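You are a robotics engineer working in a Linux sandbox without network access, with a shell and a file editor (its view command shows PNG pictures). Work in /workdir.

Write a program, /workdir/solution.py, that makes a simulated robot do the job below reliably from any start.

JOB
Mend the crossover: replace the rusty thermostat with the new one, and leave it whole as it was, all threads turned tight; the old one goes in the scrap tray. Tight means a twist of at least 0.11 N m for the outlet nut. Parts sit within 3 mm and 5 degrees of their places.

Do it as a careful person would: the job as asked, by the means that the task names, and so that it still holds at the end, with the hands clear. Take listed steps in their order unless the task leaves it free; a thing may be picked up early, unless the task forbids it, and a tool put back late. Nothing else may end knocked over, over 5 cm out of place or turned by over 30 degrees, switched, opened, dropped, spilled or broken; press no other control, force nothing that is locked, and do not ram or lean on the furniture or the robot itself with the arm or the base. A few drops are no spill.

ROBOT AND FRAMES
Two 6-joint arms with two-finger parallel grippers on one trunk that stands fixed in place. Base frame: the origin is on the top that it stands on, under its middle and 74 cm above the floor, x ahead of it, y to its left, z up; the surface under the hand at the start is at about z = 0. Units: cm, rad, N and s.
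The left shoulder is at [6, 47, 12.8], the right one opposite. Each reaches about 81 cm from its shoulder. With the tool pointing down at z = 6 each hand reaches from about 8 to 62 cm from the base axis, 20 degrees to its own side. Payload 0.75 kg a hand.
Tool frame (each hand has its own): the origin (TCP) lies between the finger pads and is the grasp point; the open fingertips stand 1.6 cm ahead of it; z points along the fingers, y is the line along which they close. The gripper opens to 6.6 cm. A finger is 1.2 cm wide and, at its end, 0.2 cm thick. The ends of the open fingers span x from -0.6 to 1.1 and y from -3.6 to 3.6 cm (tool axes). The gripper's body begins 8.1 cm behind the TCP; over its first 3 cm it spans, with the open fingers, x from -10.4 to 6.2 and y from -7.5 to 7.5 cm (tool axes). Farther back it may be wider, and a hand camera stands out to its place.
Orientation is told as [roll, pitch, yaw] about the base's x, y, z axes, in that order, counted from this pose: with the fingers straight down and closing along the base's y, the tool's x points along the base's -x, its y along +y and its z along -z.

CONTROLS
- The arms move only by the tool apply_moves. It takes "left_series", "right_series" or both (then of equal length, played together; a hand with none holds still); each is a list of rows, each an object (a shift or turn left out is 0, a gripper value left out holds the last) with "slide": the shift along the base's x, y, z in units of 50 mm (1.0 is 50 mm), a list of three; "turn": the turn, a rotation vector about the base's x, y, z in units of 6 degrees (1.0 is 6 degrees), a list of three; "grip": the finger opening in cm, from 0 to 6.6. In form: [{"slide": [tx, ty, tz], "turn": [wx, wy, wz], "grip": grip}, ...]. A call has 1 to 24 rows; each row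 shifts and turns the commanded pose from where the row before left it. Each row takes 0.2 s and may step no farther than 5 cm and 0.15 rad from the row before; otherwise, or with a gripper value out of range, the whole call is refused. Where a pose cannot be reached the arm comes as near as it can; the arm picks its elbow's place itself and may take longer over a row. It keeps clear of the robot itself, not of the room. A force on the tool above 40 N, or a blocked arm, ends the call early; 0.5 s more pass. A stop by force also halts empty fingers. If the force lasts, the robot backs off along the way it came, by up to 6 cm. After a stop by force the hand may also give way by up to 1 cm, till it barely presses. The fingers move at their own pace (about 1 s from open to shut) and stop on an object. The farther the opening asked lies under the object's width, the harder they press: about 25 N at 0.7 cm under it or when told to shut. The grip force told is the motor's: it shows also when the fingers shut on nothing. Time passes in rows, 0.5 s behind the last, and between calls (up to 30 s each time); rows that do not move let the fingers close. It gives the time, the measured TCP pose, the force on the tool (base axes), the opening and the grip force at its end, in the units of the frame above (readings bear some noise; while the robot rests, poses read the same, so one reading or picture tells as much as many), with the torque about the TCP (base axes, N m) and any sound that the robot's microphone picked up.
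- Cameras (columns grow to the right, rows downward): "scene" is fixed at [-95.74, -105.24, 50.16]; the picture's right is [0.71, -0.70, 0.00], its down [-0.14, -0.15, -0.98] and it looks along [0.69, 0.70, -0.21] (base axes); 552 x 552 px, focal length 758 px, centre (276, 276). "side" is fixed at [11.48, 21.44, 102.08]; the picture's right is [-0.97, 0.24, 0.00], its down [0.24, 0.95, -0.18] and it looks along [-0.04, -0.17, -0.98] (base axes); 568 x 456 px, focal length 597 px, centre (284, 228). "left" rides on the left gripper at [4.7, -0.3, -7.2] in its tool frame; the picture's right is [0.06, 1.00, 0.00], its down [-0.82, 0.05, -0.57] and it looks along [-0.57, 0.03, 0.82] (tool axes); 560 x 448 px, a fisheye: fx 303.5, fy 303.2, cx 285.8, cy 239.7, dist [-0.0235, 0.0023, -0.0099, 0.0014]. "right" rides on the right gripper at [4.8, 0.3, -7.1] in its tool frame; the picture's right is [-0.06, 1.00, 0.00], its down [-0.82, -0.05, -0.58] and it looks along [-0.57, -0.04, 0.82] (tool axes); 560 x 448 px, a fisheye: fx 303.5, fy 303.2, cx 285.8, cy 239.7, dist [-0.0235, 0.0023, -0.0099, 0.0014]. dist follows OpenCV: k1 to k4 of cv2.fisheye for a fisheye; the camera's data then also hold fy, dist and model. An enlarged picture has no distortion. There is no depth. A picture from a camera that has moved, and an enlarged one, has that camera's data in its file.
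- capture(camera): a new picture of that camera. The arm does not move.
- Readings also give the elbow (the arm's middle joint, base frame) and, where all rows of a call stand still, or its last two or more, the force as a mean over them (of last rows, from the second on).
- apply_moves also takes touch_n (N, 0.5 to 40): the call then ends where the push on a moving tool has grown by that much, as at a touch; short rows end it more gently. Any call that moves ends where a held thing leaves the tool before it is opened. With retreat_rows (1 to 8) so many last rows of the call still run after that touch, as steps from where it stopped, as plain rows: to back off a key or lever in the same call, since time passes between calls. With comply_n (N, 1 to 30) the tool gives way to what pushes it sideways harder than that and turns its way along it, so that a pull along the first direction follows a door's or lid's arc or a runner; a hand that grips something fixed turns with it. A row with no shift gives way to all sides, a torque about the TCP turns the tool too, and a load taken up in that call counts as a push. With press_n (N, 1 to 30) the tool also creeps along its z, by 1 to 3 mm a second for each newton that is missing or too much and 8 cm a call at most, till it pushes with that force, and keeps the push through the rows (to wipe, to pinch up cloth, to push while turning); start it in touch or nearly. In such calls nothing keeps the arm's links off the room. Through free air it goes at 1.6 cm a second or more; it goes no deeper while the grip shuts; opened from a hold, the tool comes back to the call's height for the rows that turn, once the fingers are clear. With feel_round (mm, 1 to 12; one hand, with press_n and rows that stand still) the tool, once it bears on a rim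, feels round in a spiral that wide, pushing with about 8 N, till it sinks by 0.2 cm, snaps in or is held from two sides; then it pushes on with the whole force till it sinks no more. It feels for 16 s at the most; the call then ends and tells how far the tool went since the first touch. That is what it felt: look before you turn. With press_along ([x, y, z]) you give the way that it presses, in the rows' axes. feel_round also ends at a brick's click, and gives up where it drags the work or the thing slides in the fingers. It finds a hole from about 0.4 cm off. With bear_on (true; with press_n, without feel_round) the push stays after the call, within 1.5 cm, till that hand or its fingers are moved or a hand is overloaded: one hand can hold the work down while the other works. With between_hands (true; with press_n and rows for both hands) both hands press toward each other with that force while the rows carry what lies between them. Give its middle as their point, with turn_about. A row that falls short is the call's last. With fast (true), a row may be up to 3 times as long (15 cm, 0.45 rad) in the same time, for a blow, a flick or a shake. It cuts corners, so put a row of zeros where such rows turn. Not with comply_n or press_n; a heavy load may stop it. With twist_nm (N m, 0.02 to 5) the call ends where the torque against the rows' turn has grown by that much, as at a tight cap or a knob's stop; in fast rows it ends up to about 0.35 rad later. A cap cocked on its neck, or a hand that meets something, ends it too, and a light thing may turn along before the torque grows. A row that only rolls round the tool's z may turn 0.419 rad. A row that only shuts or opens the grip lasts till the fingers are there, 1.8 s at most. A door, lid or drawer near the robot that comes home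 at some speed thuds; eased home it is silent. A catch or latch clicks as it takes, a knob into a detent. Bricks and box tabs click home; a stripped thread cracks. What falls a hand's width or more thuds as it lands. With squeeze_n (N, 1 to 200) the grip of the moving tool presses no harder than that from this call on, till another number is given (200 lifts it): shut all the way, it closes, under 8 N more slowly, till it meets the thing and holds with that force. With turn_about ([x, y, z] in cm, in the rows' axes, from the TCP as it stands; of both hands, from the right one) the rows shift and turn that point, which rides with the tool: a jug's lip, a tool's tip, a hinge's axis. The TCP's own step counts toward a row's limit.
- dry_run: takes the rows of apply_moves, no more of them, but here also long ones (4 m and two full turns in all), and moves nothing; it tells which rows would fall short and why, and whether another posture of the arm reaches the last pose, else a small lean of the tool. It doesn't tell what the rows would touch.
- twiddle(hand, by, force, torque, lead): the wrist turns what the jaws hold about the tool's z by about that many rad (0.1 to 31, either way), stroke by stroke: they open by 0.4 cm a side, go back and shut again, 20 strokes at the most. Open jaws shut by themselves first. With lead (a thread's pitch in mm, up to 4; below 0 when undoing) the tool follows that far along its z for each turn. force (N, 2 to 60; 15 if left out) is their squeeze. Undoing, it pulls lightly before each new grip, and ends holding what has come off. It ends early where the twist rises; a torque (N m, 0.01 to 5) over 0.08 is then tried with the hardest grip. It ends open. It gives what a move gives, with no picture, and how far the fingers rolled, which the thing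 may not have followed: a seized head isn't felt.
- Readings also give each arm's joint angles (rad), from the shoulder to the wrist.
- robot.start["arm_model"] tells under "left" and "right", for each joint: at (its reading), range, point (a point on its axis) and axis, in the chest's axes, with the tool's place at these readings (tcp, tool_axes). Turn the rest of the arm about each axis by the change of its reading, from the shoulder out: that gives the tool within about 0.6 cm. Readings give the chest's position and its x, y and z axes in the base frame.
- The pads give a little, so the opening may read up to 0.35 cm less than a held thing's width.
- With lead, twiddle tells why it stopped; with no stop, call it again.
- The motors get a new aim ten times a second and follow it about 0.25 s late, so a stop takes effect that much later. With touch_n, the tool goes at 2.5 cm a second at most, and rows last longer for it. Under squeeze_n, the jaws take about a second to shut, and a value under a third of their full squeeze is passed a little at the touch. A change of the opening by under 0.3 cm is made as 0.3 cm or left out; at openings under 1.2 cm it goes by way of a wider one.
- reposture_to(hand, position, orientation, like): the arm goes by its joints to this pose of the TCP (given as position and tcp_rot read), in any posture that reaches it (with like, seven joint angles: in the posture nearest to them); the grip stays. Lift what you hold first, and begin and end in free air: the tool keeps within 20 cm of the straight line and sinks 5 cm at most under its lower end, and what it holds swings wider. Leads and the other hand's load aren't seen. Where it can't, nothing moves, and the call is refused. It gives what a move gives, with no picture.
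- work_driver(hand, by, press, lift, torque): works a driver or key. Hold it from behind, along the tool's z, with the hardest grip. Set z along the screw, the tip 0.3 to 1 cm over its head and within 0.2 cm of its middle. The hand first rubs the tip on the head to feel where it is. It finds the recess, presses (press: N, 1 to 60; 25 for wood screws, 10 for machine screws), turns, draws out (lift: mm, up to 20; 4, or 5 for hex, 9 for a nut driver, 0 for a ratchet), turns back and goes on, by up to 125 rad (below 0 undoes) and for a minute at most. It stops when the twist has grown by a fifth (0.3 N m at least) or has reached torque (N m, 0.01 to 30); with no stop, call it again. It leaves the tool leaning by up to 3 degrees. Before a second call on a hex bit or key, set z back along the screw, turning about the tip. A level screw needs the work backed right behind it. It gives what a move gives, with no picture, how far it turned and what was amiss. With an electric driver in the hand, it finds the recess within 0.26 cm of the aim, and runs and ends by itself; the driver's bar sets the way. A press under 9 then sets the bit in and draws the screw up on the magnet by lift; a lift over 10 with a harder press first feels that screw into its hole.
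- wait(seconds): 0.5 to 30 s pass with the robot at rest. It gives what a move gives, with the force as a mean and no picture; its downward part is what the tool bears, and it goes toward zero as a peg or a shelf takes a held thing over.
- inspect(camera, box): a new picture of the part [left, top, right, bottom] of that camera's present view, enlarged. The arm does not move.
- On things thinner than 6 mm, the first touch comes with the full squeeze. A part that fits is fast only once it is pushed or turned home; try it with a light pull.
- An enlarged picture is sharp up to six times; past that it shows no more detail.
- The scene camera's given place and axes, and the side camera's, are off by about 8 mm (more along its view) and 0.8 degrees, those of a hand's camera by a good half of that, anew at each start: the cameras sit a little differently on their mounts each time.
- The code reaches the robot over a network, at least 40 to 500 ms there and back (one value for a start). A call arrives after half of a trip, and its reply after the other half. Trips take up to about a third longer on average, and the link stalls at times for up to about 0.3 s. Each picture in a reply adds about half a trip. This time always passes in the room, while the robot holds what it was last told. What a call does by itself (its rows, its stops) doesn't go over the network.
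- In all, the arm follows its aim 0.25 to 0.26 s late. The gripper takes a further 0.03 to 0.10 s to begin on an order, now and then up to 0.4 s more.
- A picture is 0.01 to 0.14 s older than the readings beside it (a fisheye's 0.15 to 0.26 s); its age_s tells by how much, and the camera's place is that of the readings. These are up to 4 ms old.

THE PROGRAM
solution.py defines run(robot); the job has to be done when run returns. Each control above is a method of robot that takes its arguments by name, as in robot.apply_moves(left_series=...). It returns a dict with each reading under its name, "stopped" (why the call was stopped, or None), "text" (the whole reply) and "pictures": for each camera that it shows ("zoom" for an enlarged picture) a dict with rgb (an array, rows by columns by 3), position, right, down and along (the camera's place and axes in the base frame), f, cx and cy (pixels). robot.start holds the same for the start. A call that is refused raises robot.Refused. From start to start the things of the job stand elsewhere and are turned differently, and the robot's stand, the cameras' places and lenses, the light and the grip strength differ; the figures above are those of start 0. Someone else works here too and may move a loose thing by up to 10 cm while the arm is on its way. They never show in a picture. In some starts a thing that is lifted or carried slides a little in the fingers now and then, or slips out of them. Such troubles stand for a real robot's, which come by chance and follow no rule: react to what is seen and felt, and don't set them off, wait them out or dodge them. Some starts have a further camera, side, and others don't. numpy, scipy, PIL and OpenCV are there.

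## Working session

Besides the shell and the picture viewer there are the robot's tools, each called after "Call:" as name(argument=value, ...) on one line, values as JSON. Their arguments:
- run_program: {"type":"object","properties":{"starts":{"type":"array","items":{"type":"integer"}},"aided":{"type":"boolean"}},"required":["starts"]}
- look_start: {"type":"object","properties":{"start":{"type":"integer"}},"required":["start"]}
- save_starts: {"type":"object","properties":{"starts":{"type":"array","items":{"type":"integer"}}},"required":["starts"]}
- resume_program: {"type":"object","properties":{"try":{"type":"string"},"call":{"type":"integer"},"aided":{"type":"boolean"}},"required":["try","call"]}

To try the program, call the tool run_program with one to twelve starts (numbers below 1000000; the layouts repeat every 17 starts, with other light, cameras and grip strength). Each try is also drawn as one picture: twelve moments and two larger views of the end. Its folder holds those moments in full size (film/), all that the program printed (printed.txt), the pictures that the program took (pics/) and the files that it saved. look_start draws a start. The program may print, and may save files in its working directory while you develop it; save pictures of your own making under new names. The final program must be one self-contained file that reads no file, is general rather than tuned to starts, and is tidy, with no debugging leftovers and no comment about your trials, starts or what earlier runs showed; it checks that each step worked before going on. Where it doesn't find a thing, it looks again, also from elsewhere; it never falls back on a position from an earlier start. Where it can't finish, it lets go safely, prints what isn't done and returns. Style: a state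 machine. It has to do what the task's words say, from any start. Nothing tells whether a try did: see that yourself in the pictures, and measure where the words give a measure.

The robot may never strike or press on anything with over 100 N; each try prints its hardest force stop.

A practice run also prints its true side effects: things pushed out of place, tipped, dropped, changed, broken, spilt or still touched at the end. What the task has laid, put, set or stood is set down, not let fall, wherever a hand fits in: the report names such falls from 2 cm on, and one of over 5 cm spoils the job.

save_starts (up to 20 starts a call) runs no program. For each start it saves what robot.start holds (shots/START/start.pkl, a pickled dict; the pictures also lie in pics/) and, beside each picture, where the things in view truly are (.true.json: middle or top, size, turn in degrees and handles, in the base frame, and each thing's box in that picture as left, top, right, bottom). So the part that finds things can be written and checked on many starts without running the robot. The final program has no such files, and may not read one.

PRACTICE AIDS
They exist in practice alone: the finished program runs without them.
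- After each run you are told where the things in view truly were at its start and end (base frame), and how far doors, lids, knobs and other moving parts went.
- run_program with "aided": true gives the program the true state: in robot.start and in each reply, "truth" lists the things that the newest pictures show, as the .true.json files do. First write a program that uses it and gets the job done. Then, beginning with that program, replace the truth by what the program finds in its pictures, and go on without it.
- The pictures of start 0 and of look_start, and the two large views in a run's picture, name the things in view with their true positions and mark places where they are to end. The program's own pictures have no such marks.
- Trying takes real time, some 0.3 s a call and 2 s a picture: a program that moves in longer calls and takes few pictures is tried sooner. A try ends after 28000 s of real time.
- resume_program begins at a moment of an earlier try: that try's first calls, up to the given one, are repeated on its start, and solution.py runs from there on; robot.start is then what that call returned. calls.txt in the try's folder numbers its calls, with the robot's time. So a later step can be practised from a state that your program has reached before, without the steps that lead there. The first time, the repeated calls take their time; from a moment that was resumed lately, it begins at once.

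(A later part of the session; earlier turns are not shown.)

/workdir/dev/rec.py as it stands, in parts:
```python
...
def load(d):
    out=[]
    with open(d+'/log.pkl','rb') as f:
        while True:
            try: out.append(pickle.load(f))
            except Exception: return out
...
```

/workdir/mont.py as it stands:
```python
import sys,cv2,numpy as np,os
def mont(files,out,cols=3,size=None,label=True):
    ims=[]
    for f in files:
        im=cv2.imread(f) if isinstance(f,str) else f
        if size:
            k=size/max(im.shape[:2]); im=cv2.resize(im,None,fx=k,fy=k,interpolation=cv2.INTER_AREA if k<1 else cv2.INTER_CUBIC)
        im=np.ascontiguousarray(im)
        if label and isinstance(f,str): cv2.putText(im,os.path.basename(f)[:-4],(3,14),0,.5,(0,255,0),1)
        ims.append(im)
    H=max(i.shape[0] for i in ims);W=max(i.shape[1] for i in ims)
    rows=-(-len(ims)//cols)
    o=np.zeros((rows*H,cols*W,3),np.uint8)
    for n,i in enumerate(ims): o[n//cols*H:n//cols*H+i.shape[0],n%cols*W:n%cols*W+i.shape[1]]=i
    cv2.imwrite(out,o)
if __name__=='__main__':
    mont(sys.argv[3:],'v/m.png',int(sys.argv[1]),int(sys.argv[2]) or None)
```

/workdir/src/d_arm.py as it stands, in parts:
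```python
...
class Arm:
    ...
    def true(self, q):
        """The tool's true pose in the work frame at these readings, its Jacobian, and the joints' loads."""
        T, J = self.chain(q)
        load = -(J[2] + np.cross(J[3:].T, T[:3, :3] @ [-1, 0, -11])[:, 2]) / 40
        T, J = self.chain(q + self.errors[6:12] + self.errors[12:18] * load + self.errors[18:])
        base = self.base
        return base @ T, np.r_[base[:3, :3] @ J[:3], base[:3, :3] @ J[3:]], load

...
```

```bash
cd /workdir && cat solution.py dev/core.py dev/rec.py dev/exp.py dev/exp_insert.py; rm -f dev/fit1.pkl dev/fit3.pkl; df -h . | tail -1
```

```text
import sys; sys.path.insert(0,'/workdir/dev')
from exp import *
def run(robot):
    robot=Rec(robot); a=Arm(robot,'left'); a.anchor(); a.move(hand_at((20,20,22),0),hand_at((18,2,20),-1.5)); rs=np.random.default_rng(0); c=TIP[:3,3]; g0=tip_of(a.pose); E={}
    def turn(goal):
        T,J,_=a.true(a.q); L=J[:3]+np.cross(J[3:].T,T[:3,:3]@c).T; t=np.zeros(6); t[3:5]=np.linalg.solve(L[:2,3:5],(goal-tip_of(T))[:2]); return t
    for i in range(14):
        for m in ('shift','step','ring','ring2'):
            goal=g0+rs.normal(size=3)*.12; t=turn(goal); lo,hi=a.band(a.q); mid=a.aim.copy(); mid[3:5]=(a.q+t+(lo+hi)/2)[3:5]; s=np.sign(t)*DEG; qt=a.q+t
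            if m=='shift': a.shift([3,4],[0,1],c,goal)
            if m=='step': a.send([mid-s*1.0]*2+[mid+s*.2]*3+[mid])
            if m=='ring': a.send([mid+s*k for k in (-1,-1,.8,.8,-.6,-.6,.45,.45,-.35,-.35,.28,.28,-.2,-.2,.15,0)])
            if m=='ring2': a.send([mid+s*k*(-1)**j for j,k in enumerate(np.linspace(1,0,14))])
            E.setdefault(m,[]).append(np.r_[(tip_of(a.pose)-goal)[:2],(a.q-qt)[[0,3,4]]/DEG,((a.q-qt)*np.sign(t))[3:5]/DEG])
        if i%2: a.ease()
        p=tip_of(a.pose); q=a.q; a.sink(.5); E.setdefault('sink%d'%(i%2),[]).append(np.r_[tip_of(a.pose)-p,(a.q-q)/DEG])
        p=tip_of(a.pose); q=a.q; a.sink(-.5); E.setdefault('rise',[]).append(np.r_[tip_of(a.pose)-p,(a.q-q)/DEG])
    for m,e in E.items(): robot.say(m,'mean',np.mean(e,0).round(2),'sd',np.std(e,0).round(3))
import os
os.environ.setdefault('OMP_NUM_THREADS','1'); os.environ.setdefault('OPENBLAS_NUM_THREADS','1')
import glob,sys,pickle,time,json
sys.path.insert(0,'/workdir')
from mont import mont
for _f in sorted(glob.glob('/workdir/src/[a-z]_*.py')): exec(compile(open(_f).read(),_f,'exec'))
np.set_printoptions(precision=3,suppress=True,linewidth=200)
def overlay(fit,k=1,n=700,crop=None):
    out={}
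    for m in fit.marks(n*len(fit.sights)):
        if id(m.view) not in out: out[id(m.view)]=cv2.resize(m.view.rgb[:,:,::-1].astype(np.uint8),None,fx=k,fy=k,interpolation=cv2.INTER_CUBIC)
        im=out[id(m.view)]; d,c=m.edges(2)
        for p,g in zip(m.pixels,(np.abs(d)<1.2)&(c>.3)): cv2.circle(im,tuple(np.round(((p+.5)*k-.5)*8).astype(int)),5,(0,255,0) if g else (255,0,255),-1,cv2.LINE_AA,3)
    return list(out.values())
def toolpose(s,h): return pose(s[h+'_position'],Rotation.from_euler('xyz',s[h+'_tcp_rot']).as_matrix()@np.diag([-1.,1,-1]))
def work_true(truth):
    n=[t for t in truth if t['name']=='outlet nut']; c=np.mean([t['centre'] for t in n],0)
    return pose([c[0],c[1],np.mean(n[0]['foot_top_z'])-8.85],rot(Z*n[0]['yaw']*DEG))
import pickle,time,os
class Rec:
    """dev proxy: records calls"""
    def __init__(s,robot,first=0):
        s.r=robot; s.start=robot.start; s.Refused=robot.Refused; s.n=first; s.f=open('log.pkl','wb'); s.out=open('dev.txt','w'); s.last=dict(robot.start); s.truth={}
        pickle.dump((s.n,'start',{},robot.start),s.f)
    def say(s,*a): print('[%d %.0fs]'%(s.n,s.last.get('t',0)),*a,file=s.out,flush=True)
    def __getattr__(s,name):
        def f(**k):
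            r=getattr(s.r,name)(**k); s.n+=1; s.last.update(r)
            pickle.dump((s.n,name,k,r),s.f); s.f.flush()
            if r['stopped']: s.say('STOP',name,r['stopped'])
            for line in r['text'].split('\n'):
                if name not in('capture','inspect') and not line.startswith(('t:','left','right','chest')) and not (r['stopped'] and r['stopped'][:20] in line): s.say('  TEXT',line)
            return r
        return f
def load(d):
    out=[]
    with open(d+'/log.pkl','rb') as f:
        while True:
            try: out.append(pickle.load(f))
            except Exception: return out
def zoom(robot,start,cam,p,r):
    import numpy as np
    c=start['pictures'][cam]; d=np.array(p)-c['position']; z=d@c['along']
    u=c['cx']+c['f']*(d@c['right'])/z; v=c['cy']+c['f']*(d@c['down'])/z; k=c['f']*r/z
    H,W=c['rgb'].shape[:2]
    return robot.inspect(camera=cam,box=[int(max(0,u-k)),int(max(0,v-k)),int(min(W,u+k)),int(min(H,v+k))])
from core import *
from rec import *
ASM=[(CROSSOVER,HERE),(OUTLET,pose((0,0,7)))]
def setup(robot):
    W=work_true(robot.start['truth']); arms={}
    for h in ('left','right'):
        a=arms[h]=Arm(robot,h); a.work=W; a.anchor()
        a.move(a.base@hand_at((22,a.side*28,24),0))
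        v=a.look(); robot.say(a.find_mount([(v,a.fingers())]),between(a.told_mount,a.mount))
    for h,a in arms.items():
        for p,yaw in (((W[0,3],W[1,3]+a.side*14,21),-.5*a.side),((W[0,3],W[1,3]+a.side*6,18),0)):
            a.move(a.base@hand_at(p,yaw)); fix(robot,a)
        a.move(a.base@hand_at((22,a.side*28,24),0))
    return arms
def fix(robot,a,parts=ASM,bl=()):
    v=a.look(); P=a.pose; C,ok=a.locate(v,parts,bl); T=C@inv(a.mount)
    robot.say('fix',ok,'innov',(between(P,T)*[1,1,1,57,57,57]).round(2),'res',(between(a.pose,T)*[1,1,1,57,57,57]).round(2),'tip',tip_of(T).round(2),'axis',(T[:2,2]*57).round(1))
    return v,C
def show(robot,a,tag=''):
    T=a.pose; robot.say(tag,'tip',tip_of(T).round(2),'axis',(T[:2,2]*57).round(1),'yaw %.1f'%(heading(T[:3,:3]@DOWN)/DEG),'w',a.width,a.squeeze,'F',robot.last[a.name+'_contact_force'],'Tq',a.torque,'lead',((a.aim-a.q)/DEG).round(1))
def side(robot,st,a,p,r=4): zoom(robot,st,'scene',apply(a.work,p),r)
def keep(robot,arms,st,tag):
    for a in arms.values(): a.robot=None
    pickle.dump((robot.n,arms,st),open(f'/workdir/dev/state_{tag}.pkl','wb')); robot.say('KEEP',tag)
    for a in arms.values(): a.robot=robot
def back(robot,tag):
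    n,arms,st=pickle.load(open(f'/workdir/dev/state_{tag}.pkl','rb')); robot=Rec(robot,n)
    for a in arms.values(): a.robot=robot
    return robot,arms,st
def nuts(robot,w='nut'): robot.say([(x['name'][:3],x['centre'],x['yaw'],x['tilt']) for x in robot.last['truth'] if w in x['name']])
_f=Arm.follow
def _follow(a,*k,**o):
    _f(a,*k,**o)
    with open('/workdir/dev/follow.log','a') as f: print(json.dumps([os.path.basename(os.getcwd()),a.name,a.q.tolist(),a.band(a.last[0]).tolist()]+[x.tolist() for x in a.last]),file=f)
Arm.follow=_follow
def undo(robot,st,a,sx,mid,turned=0,parts=ASM):
    for k in range(14):
        if k or turned: a.move(hand_at((sx,0,8.65+.125*turned/360),(mid-120)*DEG))
        a.grip(0,200); a.roll(241*DEG); turned+=240; z=tip_of(a.pose)[2]; show(robot,a,'rolled')
        if turned>2000:
            a.move(raised(a.pose,.45)); show(robot,a,'pulled')
            if tip_of(a.pose)[2]-z>.27: break
        a.grip(2.3); a.roll(-241*DEG)
C=[(CROSSOVER,HERE)]
def home(a): a.move(raised(a.pose,20-tip_of(a.pose)[2]),a.base@hand_at((22,a.side*28,24),-a.side*1.0))
def where(robot,a,w):
    t=[x for x in robot.last['truth'] if w in x['name']][0]; return inv(a.work)@pose(t['centre'],rot(Z*t['yaw']*DEG))
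def shot(robot,a,parts=C,held=None):
    v=a.look(); bl=[(held[0],inv(a.mount)@held[1],.15)] if held else []
    a.locate(v,parts,bl); return Shot(v,a.pose@a.mount,a.blockers())
def P6(T): return (between(HERE,T)*[1,1,1,57.3,57.3,57.3]).round(2)
def Ptilt(T): return '%s yaw %.1f tilt %s'%(T[:3,3].round(2),heading(T)/DEG,(T[:2,2]*57.3).round(1))
def see(robot,a,shape,guess,slack,tag,parts=C,held=False,others=()):
    s=shot(robot,a,parts,(shape,inv(a.pose)@guess)); f=measure(shape,guess,slack,[s],others)
    robot.say(tag,Ptilt(f.pose),'m %.2f l %.2f'%(f.match,f.likeness),'sd',(np.sqrt(np.diag(f.spread))*slack*[1,1,1,57,57,57]).round(2)); cv2.imwrite('o%03d_%s.png'%(robot.n,tag),overlay(f,2)[0][140:700,260:900]); return f.pose
import sys; sys.path.insert(0,'/workdir/dev')
from exp import *
def run(robot):
    robot,arms,st=back(robot,'newhover'); a=arms['left']; b=arms['right']; NEW=thermostat_shape('metal'); sl=np.array([.3,.3,.2,.03,.03,.08])
    def trials(b,shape,H,c,z,offs,name,up,r=.4,parts=C):
      for i,off in enumerate(offs):
        if i: b.move(raised(b.pose,up),pace=.3)
        b.align(c,np.array(off+(0,)),.09); p=apply(b.pose,c).round(2)
        b.sink(apply(b.pose,c)[2]-z+.15); p2=apply(b.pose,c).round(2)
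        b.wiggle(r,.35); robot.say(off,'aligned',p,'sunk',p2,'wiggled',apply(b.pose,c).round(2),robot.last[b.name+'_contact_force']); see(robot,b,shape,b.pose@H,sl*.4,'in',parts); side(robot,st,b,(0,0,7.5),3.3); nuts(robot,name)
    H=b.H; c=apply(H,(0,0,2.5))
    trials(b,NEW,H,c,6.7,((.2,0),(0,.2),(-.3,0),(0,-.3)),'new',1)
    b.ease(); b.grip(2.6); b.move(raised(b.pose,3),pace=.5); see(robot,b,NEW,pose((0,0,4.2)),sl*.4,'left'); nuts(robot,'new'); home(b)
    R=where(robot,a,'seal'); R=pose((R[0,3],R[1,3],0)); G=hand_at((.35,2.4,.45),0); sr=sl*[1,1,1,1,1,.01]
    a.move(raised(R@G,12),raised(R@G,3),grip=1.6); R=see(robot,a,RING,R,sl*[1,1,1,.1,.1,.01],'bench')
    a.move(raised(R@G,1.5),R@G,pace=.3); a.grip(0); H=inv(a.pose)@R; show(robot,a)
    a.move(raised(a.pose,2),pace=.4); H=inv(a.pose)@see(robot,a,RING,a.pose@H,sr,'lift'); robot.say(P6(inv(G@H)))
    S=pose((0,0,6.85)); P=C+[(NEW,pose((0,0,4.2)))]
    a.move(raised(a.pose,9),raised(S@inv(H),4)); H=inv(a.pose)@see(robot,a,RING,a.pose@H,sr,'hover',P); robot.say(P6(inv(G@H)))
    a.move(raised(S@inv(H),1),pace=.5); H=inv(a.pose)@see(robot,a,RING,a.pose@H,sr,'hover1',P); robot.say(P6(inv(G@H)))
    trials(a,RING,H,H[:3,3],6.85,((.2,0),(0,.2),(-.25,0),(0,-.25)),'seal',1,parts=P)
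    a.ease(); a.grip(1.4); a.move(raised(a.pose,3),pace=.5); see(robot,a,RING,S,sr*.4,'left',P); nuts(robot,'seal'); home(a)
    O=pose((18,-12.45,0)); G=hand_at((0,.35,1.9),90*DEG); P+=[(RING,S)]
    b.move(raised(O@G,12),raised(O@G,4),grip=6.6); O=see(robot,b,OUTLET,O,sl*[1,1,1,.1,.1,1],'bench',P)
    b.move(raised(O@G,2.5),O@G,pace=.3); b.grip(0); H=inv(b.pose)@O; show(robot,b)
    b.move(raised(b.pose,2),pace=.4); H=inv(b.pose)@see(robot,b,OUTLET,b.pose@H,sl,'lift',P); robot.say(P6(inv(G@H)))
    S=pose((0,0,7))
    b.move(raised(b.pose,10),raised(S@inv(H),5)); H=inv(b.pose)@see(robot,b,OUTLET,b.pose@H,sl,'hover',P); robot.say(P6(inv(G@H)))
    b.move(raised(S@inv(H),2.8),pace=.5); H=inv(b.pose)@see(robot,b,OUTLET,b.pose@H,sl,'hover1',P); robot.say(P6(inv(G@H)))
    b.H=H; keep(robot,arms,st,'outhover')
    trials(b,OUTLET,H,H[:3,3],8.9,((0,.25),(0,0)),'water',1.4,parts=P)
    b.move(raised(S@inv(H),-.2),pace=.2); show(robot,b); see(robot,b,OUTLET,b.pose@H,sl*.4,'down',P); nuts(robot,'water'); side(robot,st,b,(0,0,7.5),7)
    b.ease(); b.grip(6.6); b.move(raised(b.pose,4),pace=.5); see(robot,b,OUTLET,S,sl*.4,'left'); nuts(robot,'water')
    keep(robot,arms,st,'closed')
/dev/vda        252G  2.3G   79G   3% /
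```

```bash
cd /workdir && ls shots/0 shots/0/pics; cat shots/0/pics/000_side.true.json | head -c 3500; echo; cat dev/dims.py; ls runs
```

```text
shots/0:
pics
start.pkl

shots/0/pics:
000_left.json
000_left.png
000_left.true.json
000_right.json
000_right.png
000_right.true.json
000_scene.json
000_scene.png
000_scene.true.json
000_side.json
000_side.png
000_side.true.json
{"time_s": 0.0, "things": [{"name": "new thermostat", "centre": [5.1, -14.9, 2.4], "size": [5.4, 5.4, 4.8], "yaw": 15.0, "tilt": 0, "foot_top_z": [0.0, 4.8], "box": [255, 108, 286, 137]}, {"name": "water outlet", "centre": [20.5, -2.5, 11.3], "size": [13.6, 8.1, 8.7], "yaw": -92.0, "tilt": 0, "foot_top_z": [7.0, 15.7], "box": [163, 163, 222, 246]}, {"name": "outlet nut", "centre": [20.1, 3.1, 8.8], "size": [1.6, 1.6, 1.1], "yaw": -92.0, "tilt": 0, "foot_top_z": [8.3, 9.4], "box": [200, 232, 211, 242]}, {"name": "outlet nut", "centre": [19.7, -8.1, 8.8], "size": [1.6, 1.6, 1.1], "yaw": -92.0, "tilt": 0, "foot_top_z": [8.3, 9.4], "box": [187, 164, 198, 175]}, {"name": "scrap", "top": [17.5, 26.6, 0.4], "size": [14.4, 12.4], "yaw": -92.0}, {"name": "thermostat leaflet", "centre": [47.2, -6.9, 13.2], "size": [42.0, 19.3, 26.5], "yaw": -102.0, "tilt": 0, "foot_top_z": [0.0, 26.5], "box": [0, 98, 103, 318]}, {"name": "scrap tray", "centre": [17.5, 26.6, 1.7], "size": [15.0, 13.0, 3.4], "yaw": -92.0, "tilt": 0, "foot_top_z": [0.0, 3.4], "box": [211, 325, 306, 434]}, {"name": "thermostat holder", "centre": [14.4, -29.3, 1.6], "size": [8.0, 8.0, 3.2], "yaw": -92.0, "tilt": 0, "foot_top_z": [0.0, 3.2], "box": [175, 34, 228, 90]}]}
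"""fit shape parameters: shapes are lists of Solid/Rim whose point counts do not change with the parameters"""
import sys; sys.path.insert(0,'/workdir/dev')
from exp import *
def pic(run,name):
    j=json.load(open(f'/workdir/runs/{run}/pics/{name}.json')); j['rgb']=cv2.imread(f'/workdir/runs/{run}/pics/{name}.png')[:,:,::-1]; return j
def segs(shape,T,view):
    out=[]
    for s in shape:
        if s.shown:
            e,o,_=s.edges(inv(T)[:3,3]); A,B=s.points[e[:,0]],s.points[e[:,1]]
            for k in range(3): out.append(np.c_[view.project(apply(T,A+(B-A)*k/3)),view.project(apply(T,A+(B-A)*(k+1)/3))])
    return np.vstack(out)
def cross(m,S):
    d=S[:,2:]-S[:,:2]; w=S[None,:,:2]-m.pixels[:,None]; n=m.normal[:,None]; den=n[...,0]*d[:,1]-n[...,1]*d[:,0]+1e-12
    t=(w[...,0]*d[:,1]-w[...,1]*d[:,0])/den; u=(w[...,0]*n[...,1]-w[...,1]*n[...,0])/den
    t=np.where((u>-.1)&(u<1.1)&(np.abs(den)>.9*np.linalg.norm(d,axis=1)),t,99); return t[np.arange(len(t)),np.abs(t).argmin(1)]
def dims(make,P,shots,fixed=(),reaches=(10,7,5,4,3,2.5,2)):
    """shots: [view,T(part in cam),blockers]"""
    keys=[k for k in P if k not in fixed]; n=len(keys); sc=np.repeat([.3,.03],3)
    for reach in reaches:
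        N=n+6*len(shots); H=np.eye(N); g=np.zeros(N); shape=make(**P); var=[make(**{**P,k:P[k]+1e-3}) for k in keys]; hit=[]
        for i,(v,T,bl) in enumerate(shots):
            m=Marks(Sight(v,[(shape,HERE)],lambda x:nudged(T,sc*x),bl),np.zeros(6),500); d,c=m.edges(reach); t0=cross(m,segs(shape,T,v))
            J=np.zeros((len(d),N)); J[:,n+6*i:n+6*i+6]=m.across
            for k in range(n): J[:,k]=(cross(m,segs(var[k],T,v))-t0)/1e-3*.05
            w=c/(1+(d/max(.8,reach*.4))**2)**2*(np.abs(J[:,:n]).max(1)<12); H+=J.T@(J*w[:,None]); g+=J.T@(w*d); hit.append(np.mean((abs(d)<1.2)&(c>.3)))
        s=np.linalg.solve(H,g)
        for k,key in enumerate(keys): P[key]+=.05*s[k]
        for i,sh in enumerate(shots): sh[1]=nudged(sh[1],sc*s[n+6*i:n+6*i+6])
    print({k:round(float(v),3) for k,v in P.items()},np.round(hit,2))
    return [overlay(Fit([Sight(v,[(make(**P),HERE)],lambda x,T=T:T,bl)],1))[0] for v,T,bl in shots]
def shots_of(run,ns,arms,at=HERE):
    out=[]
    for n,name,k,r in load('/workdir/runs/'+run):
        if 'left_joint angles' in r:
            for a in arms.values(): a.q=np.array(r[a.name+'_joint angles'])[JOINTS]; a.width=r[a.name+'_grip_width']
        if name=='inspect' and ns[0]<=n<=ns[1] and k['camera'] in arms:
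            a=arms[k['camera']]; v=View(r['pictures']['zoom']); Zm=pose((0,0,0),(inv(a.chain(a.q)[0]@a.told_mount)@v.told)[:3,:3])
            out.append([v,inv(a.pose@a.mount@Zm)@at,[(s,inv(Zm)@T,m) for s,T,m in a.blockers()]])
    return out
002_start1
003_start0
004_start15
004_start7
004_start8
005_start14
005_start15
005_start2
007_start14
007_start15
008_start14
008_start15
009_start15
009_start2
010_start15
011_start15
012_start15
012_start2
013_start15
014_start15
015_start15
016_start15
017_start15
018_start15
019_start9
020_start15
021_start15
022_start15
022_start2
022_start8
```

View /workdir/start0/pics/000_side.png

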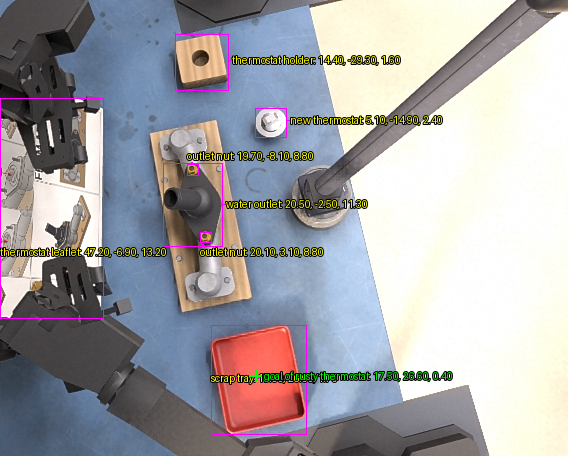

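```bash
cd /workdir && cat mont.py && python3 - <<'E'
import os,json,glob
fs=[]
for l in range(17):
    c=[f'shots/{s}/pics/000_side.png' for s in (l,l+17,l+34) if os.path.exists(f'shots/{s}/pics/000_side.png')]
    print(l,c)
    if c: fs.append(c[0])
os.system('python3 mont.py 4 470 '+' '.join(fs))
import numpy as np,pickle
for s in range(0,36):
    if s==25: continue
    T={}
    for f in glob.glob(f'shots/{s}/pics/*.true.json'):
        for t in json.load(open(f))['things']:
            T.setdefault(t['name'],{})[str(t.get('centre',t.get('top')))]=t
    n=list(T['outlet nut'].values()); 
    o=list(T['water outlet'].values())[0]
    c=np.mean([t['centre'] for t in n],0); a=np.radians(o['yaw']); R=np.array([[np.cos(a),np.sin(a)],[-np.sin(a),np.cos(a)]])
    W=lambda p:(R@(np.array(p[:2])-c[:2])).round(1).tolist()
    st=pickle.load(open(f'shots/{s}/start.pkl','rb'))
    g=lambda k:(W(list(T[k].values())[0]['centre']),round(list(T[k].values())[0]['yaw']-o['yaw'])) if k in T else None
    print(s,len(n),c.round(1)[:2],o['yaw'],'mast',W((0,0)),'new',g('new thermostat'),'hold',g('thermostat holder'),'tray',g('scrap tray'),'leaf',g('thermostat leaflet'),'L',np.round(st['left_position']),'R',np.round(st['right_position']))
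E
```

```text
import sys,cv2,numpy as np,os
def mont(files,out,cols=3,size=None,label=True):
    ims=[]
    for f in files:
        im=cv2.imread(f) if isinstance(f,str) else f
        if size:
            k=size/max(im.shape[:2]); im=cv2.resize(im,None,fx=k,fy=k,interpolation=cv2.INTER_AREA if k<1 else cv2.INTER_CUBIC)
        im=np.ascontiguousarray(im)
        if label and isinstance(f,str): cv2.putText(im,os.path.basename(f)[:-4],(3,14),0,.5,(0,255,0),1)
        ims.append(im)
    H=max(i.shape[0] for i in ims);W=max(i.shape[1] for i in ims)
    rows=-(-len(ims)//cols)
    o=np.zeros((rows*H,cols*W,3),np.uint8)
    for n,i in enumerate(ims): o[n//cols*H:n//cols*H+i.shape[0],n%cols*W:n%cols*W+i.shape[1]]=i
    cv2.imwrite(out,o)
if __name__=='__main__':
    mont(sys.argv[3:],'v/m.png',int(sys.argv[1]),int(sys.argv[2]) or None)
0 ['shots/0/pics/000_side.png', 'shots/17/pics/000_side.png', 'shots/34/pics/000_side.png']
1 ['shots/1/pics/000_side.png', 'shots/18/pics/000_side.png', 'shots/35/pics/000_side.png']
2 ['shots/2/pics/000_side.png', 'shots/19/pics/000_side.png']
3 ['shots/3/pics/000_side.png', 'shots/20/pics/000_side.png']
4 ['shots/4/pics/000_side.png', 'shots/21/pics/000_side.png']
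5 ['shots/5/pics/000_side.png', 'shots/22/pics/000_side.png']
6 ['shots/6/pics/000_side.png', 'shots/23/pics/000_side.png']
7 ['shots/7/pics/000_side.png', 'shots/24/pics/000_side.png']
8 ['shots/8/pics/000_side.png']
9 ['shots/9/pics/000_side.png', 'shots/26/pics/000_side.png']
10 ['shots/10/pics/000_side.png', 'shots/27/pics/000_side.png']
11 ['shots/11/pics/000_side.png', 'shots/28/pics/000_side.png']
12 ['shots/12/pics/000_side.png', 'shots/29/pics/000_side.png']
13 ['shots/13/pics/000_side.png', 'shots/30/pics/000_side.png']
14 ['shots/14/pics/000_side.png', 'shots/31/pics/000_side.png']
15 ['shots/15/pics/000_side.png', 'shots/32/pics/000_side.png']
16 ['shots/16/pics/000_side.png', 'shots/33/pics/000_side.png']
0 2 [19.9 -2.5] -92.0 mast [-1.8, -20.0] new ([12.9, -14.4], 107) hold ([27.0, -4.6], 0) tray ([-29.0, -3.4], 0) leaf ([3.4, 27.4], -10) L [33. 13. 25.] R [ 33. -12.  25.]
1 2 [15.2 -4.6] -92.0 mast [-4.1, -15.4] new ([29.3, 10.9], 159) hold ([27.0, -4.3], 0) tray ([-29.0, -3.7], 0) leaf ([-1.3, 20.8], 1) L [35.  8. 24.] R [ 36. -26.  24.]
2 2 [19.6 -0.6] -88.0 mast [-1.3, -19.6] new ([18.3, -1.5], 183) hold ([27.0, -4.4], 0) tray ([-29.0, -3.5], 0) leaf ([7.0, 27.7], 13) L [33. 12. 25.] R [ 34. -10.  25.]
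3 2 [16.5 -3.9] -94.0 mast [-2.7, -16.7] new ([17.7, 5.9], 248) hold ([27.0, -4.5], 0) tray ([-29.0, -3.4], 0) leaf ([-0.5, 28.8], -7) L [33. 12. 24.] R [ 33. -25.  27.]
4 2 [16.   0.2] -76.0 mast [-3.6, -15.6] new ([17.8, -2.5], 51) hold ([26.9, -4.7], 0) tray ([-29.0, -3.3], 0) leaf ([-10.5, 30.4], 7) L [31. 17. 27.] R [ 33. -12.  27.]
5 2 [20.1 -4.6] -97.0 mast [-2.2, -20.5] new ([17.6, -4.1], -57) hold ([27.0, -4.5], 0) tray ([-29.0, -3.5], 0) leaf ([9.9, 21.6], -10) L [35.  8. 24.] R [ 34. -25.  24.]
6 2 [13.2  4.4] 85.0 mast [-5.5, 12.8] new ([19.9, -5.0], -240) hold ([27.0, -4.4], 0) tray ([-29.0, -3.6], 0) leaf None L [35. 23. 24.] R [35. -5. 24.]
7 2 [17.4 -5.2] -95.0 mast [-3.7, -17.7] new ([12.6, 11.5], 166) hold ([27.0, -4.3], 0) tray ([-29.0, -3.6], 0) leaf ([1.7, 27.9], -9) L [29.  4. 27.] R [ 33. -26.  29.]
8 2 [16.3 -1.5] -79.0 mast [-4.6, -15.7] new ([18.6, -2.6], 234) hold ([27.0, -4.2], 0) tray ([-28.9, -3.7], 0) leaf ([-11.3, 30.4], -4) L [34. 10. 24.] R [ 31. -17.  29.]
9 2 [9.3 3.2] 98.0 mast [-1.9, 9.7] new ([31.1, -16.0], -257) hold ([27.0, -4.6], 0) tray ([-29.1, -3.4], 0) leaf None L [30. 29. 28.] R [ 30. -47.  33.]
10 2 [19.4 -0.6] -86.0 mast [-2.0, -19.3] new ([23.0, 4.7], -46) hold ([27.0, -4.6], 0) tray ([-29.1, -3.3], 0) leaf ([3.1, 25.9], 9) L [27. 10. 29.] R [ 34. -11.  24.]
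11 2 [17.8 -2.2] -84.0 mast [-4.1, -17.5] new ([22.1, 6.3], 99) hold ([27.0, -4.7], 0) tray ([-29.0, -3.2], 0) leaf ([-3.3, 23.2], 6) L [33. 14. 24.] R [ 32. -15.  24.]
12 2 [19.5 -3.8] -94.0 mast [-2.4, -19.7] new ([24.4, 7.3], 144) hold ([27.0, -4.5], 0) tray ([-29.0, -3.4], 0) leaf ([-7.0, 26.3], 19) L [28.  9. 29.] R [ 31. -17.  25.]
13 2 [16.5 -2.8] -84.0 mast [-4.5, -16.1] new ([7.3, -13.8], -8) hold ([27.0, -4.6], 0) tray ([-29.0, -3.4], 0) leaf ([9.6, 26.9], -12) L [33. 13. 28.] R [ 34. -12.  25.]
14 2 [17.2  8.4] 83.0 mast [-10.4, 16.0] new ([12.3, -11.5], -213) hold ([27.1, -4.3], 0) tray ([-28.9, -3.6], 0) leaf None L [34. 25. 25.] R [ 30. -47.  33.]
15 2 [17.  -3.8] -86.0 mast [-5.0, -16.7] new ([18.4, 6.9], 76) hold ([27.1, -4.5], 0) tray ([-29.0, -3.6], 0) leaf ([3.4, 28.0], 8) L [35.  6. 25.] R [ 31. -17.  25.]
16 2 [13.1 -0.5] 99.0 mast [2.5, 12.9] new ([27.1, -9.3], -186) hold ([19.3, -12.5], 37) tray ([-29.0, -3.5], 0) leaf None L [34. 12. 27.] R [ 32. -16.  28.]
17 2 [19.9 -2.5] -92.0 mast [-1.8, -20.0] new ([12.9, -14.4], 107) hold ([27.0, -4.6], 0) tray ([-29.0, -3.4], 0) leaf ([3.4, 27.4], -10) L [33. 13. 25.] R [ 31. -17.  25.]
18 2 [15.2 -4.6] -92.0 mast [-4.1, -15.4] new ([29.3, 10.9], 159) hold ([27.0, -4.3], 0) tray ([-29.0, -3.7], 0) leaf ([-1.3, 20.8], 1) L [35.  6. 25.] R [ 31. -28.  25.]
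19 2 [19.6 -0.6] -88.0 mast [-1.3, -19.6] new ([18.3, -1.5], 183) hold ([27.0, -4.4], 0) tray ([-29.0, -3.5], 0) leaf ([7.0, 27.7], 13) L [31. 17. 25.] R [ 34. -10.  25.]
20 2 [16.5 -3.9] -94.0 mast [-2.7, -16.7] new ([17.7, 5.9], 248) hold ([27.0, -4.5], 0) tray ([-29.0, -3.4], 0) leaf ([-0.5, 28.8], -7) L [28.  7. 29.] R [ 31. -17.  25.]
21 2 [16.   0.2] -76.0 mast [-3.6, -15.6] new ([17.8, -2.5], 51) hold ([26.9, -4.7], 0) tray ([-29.0, -3.3], 0) leaf ([-10.5, 30.4], 7) L [31. 16. 24.] R [ 33. -13.  24.]
22 2 [20.1 -4.6] -97.0 mast [-2.2, -20.5] new ([17.6, -4.1], -57) hold ([27.0, -4.5], 0) tray ([-29.0, -3.5], 0) leaf ([9.9, 21.6], -10) L [35.  8. 24.] R [ 31. -16.  28.]
23 2 [13.2  4.4] 85.0 mast [-5.5, 12.8] new ([19.9, -5.0], -240) hold ([27.0, -4.4], 0) tray ([-29.0, -3.6], 0) leaf None L [41. 36. 25.] R [29. -3. 25.]
24 2 [17.4 -5.2] -95.0 mast [-3.7, -17.7] new ([12.6, 11.5], 166) hold ([27.0, -4.3], 0) tray ([-29.0, -3.6], 0) leaf ([1.7, 27.9], -9) L [34. 10. 24.] R [ 36. -26.  24.]
26 2 [9.3 3.2] 98.0 mast [-1.9, 9.7] new ([31.1, -16.0], -257) hold ([27.0, -4.6], 0) tray ([-29.1, -3.4], 0) leaf None L [29. 30. 32.] R [35. -6. 25.]
27 2 [19.4 -0.6] -86.0 mast [-2.0, -19.3] new ([23.0, 4.7], -46) hold ([27.0, -4.6], 0) tray ([-29.1, -3.3], 0) leaf ([3.1, 25.9], 9) L [31. 17. 25.] R [28. -9. 27.]
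28 2 [17.8 -2.2] -84.0 mast [-4.1, -17.5] new ([22.1, 6.3], 99) hold ([27.0, -4.7], 0) tray ([-29.0, -3.2], 0) leaf ([-3.3, 23.2], 6) L [34. 12. 27.] R [ 35. -23.  24.]
29 2 [19.5 -3.8] -94.0 mast [-2.4, -19.7] new ([24.4, 7.3], 144) hold ([27.0, -4.5], 0) tray ([-29.0, -3.4], 0) leaf ([-7.0, 26.3], 19) L [35.  8. 24.] R [ 30. -19.  30.]
30 2 [16.5 -2.8] -84.0 mast [-4.5, -16.1] new ([7.3, -13.8], -8) hold ([27.0, -4.5], 0) tray ([-29.0, -3.4], 0) leaf ([9.6, 26.9], -12) L [27. 10. 29.] R [ 31. -17.  24.]
31 2 [17.2  8.4] 83.0 mast [-10.4, 16.0] new ([12.3, -11.5], -213) hold ([27.1, -4.3], 0) tray ([-28.9, -3.6], 0) leaf None L [32. 26. 25.] R [29. -2. 25.]
32 2 [17.  -3.8] -86.0 mast [-5.0, -16.7] new ([18.4, 6.9], 76) hold ([27.1, -4.5], 0) tray ([-29.0, -3.6], 0) leaf ([3.4, 28.0], 8) L [28.  9. 28.] R [ 30. -18.  27.]
33 2 [13.1 -0.5] 99.0 mast [2.5, 12.9] new ([27.1, -9.3], -186) hold ([19.3, -12.5], 37) tray ([-29.0, -3.5], 0) leaf None L [34. 10. 24.] R [ 32. -14.  24.]
34 2 [19.9 -2.5] -92.0 mast [-1.8, -20.0] new ([12.9, -14.4], 107) hold ([27.0, -4.6], 0) tray ([-29.0, -3.4], 0) leaf ([3.4, 27.4], -10) L [33. 12. 28.] R [ 31. -17.  25.]
35 2 [15.2 -4.6] -92.0 mast [-4.1, -15.4] new ([29.2, 10.9], 159) hold ([27.0, -4.3], 0) tray ([-29.0, -3.7], 0) leaf ([-1.3, 20.8], 1) L [35.  5. 24.] R [ 30. -29.  30.]
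```

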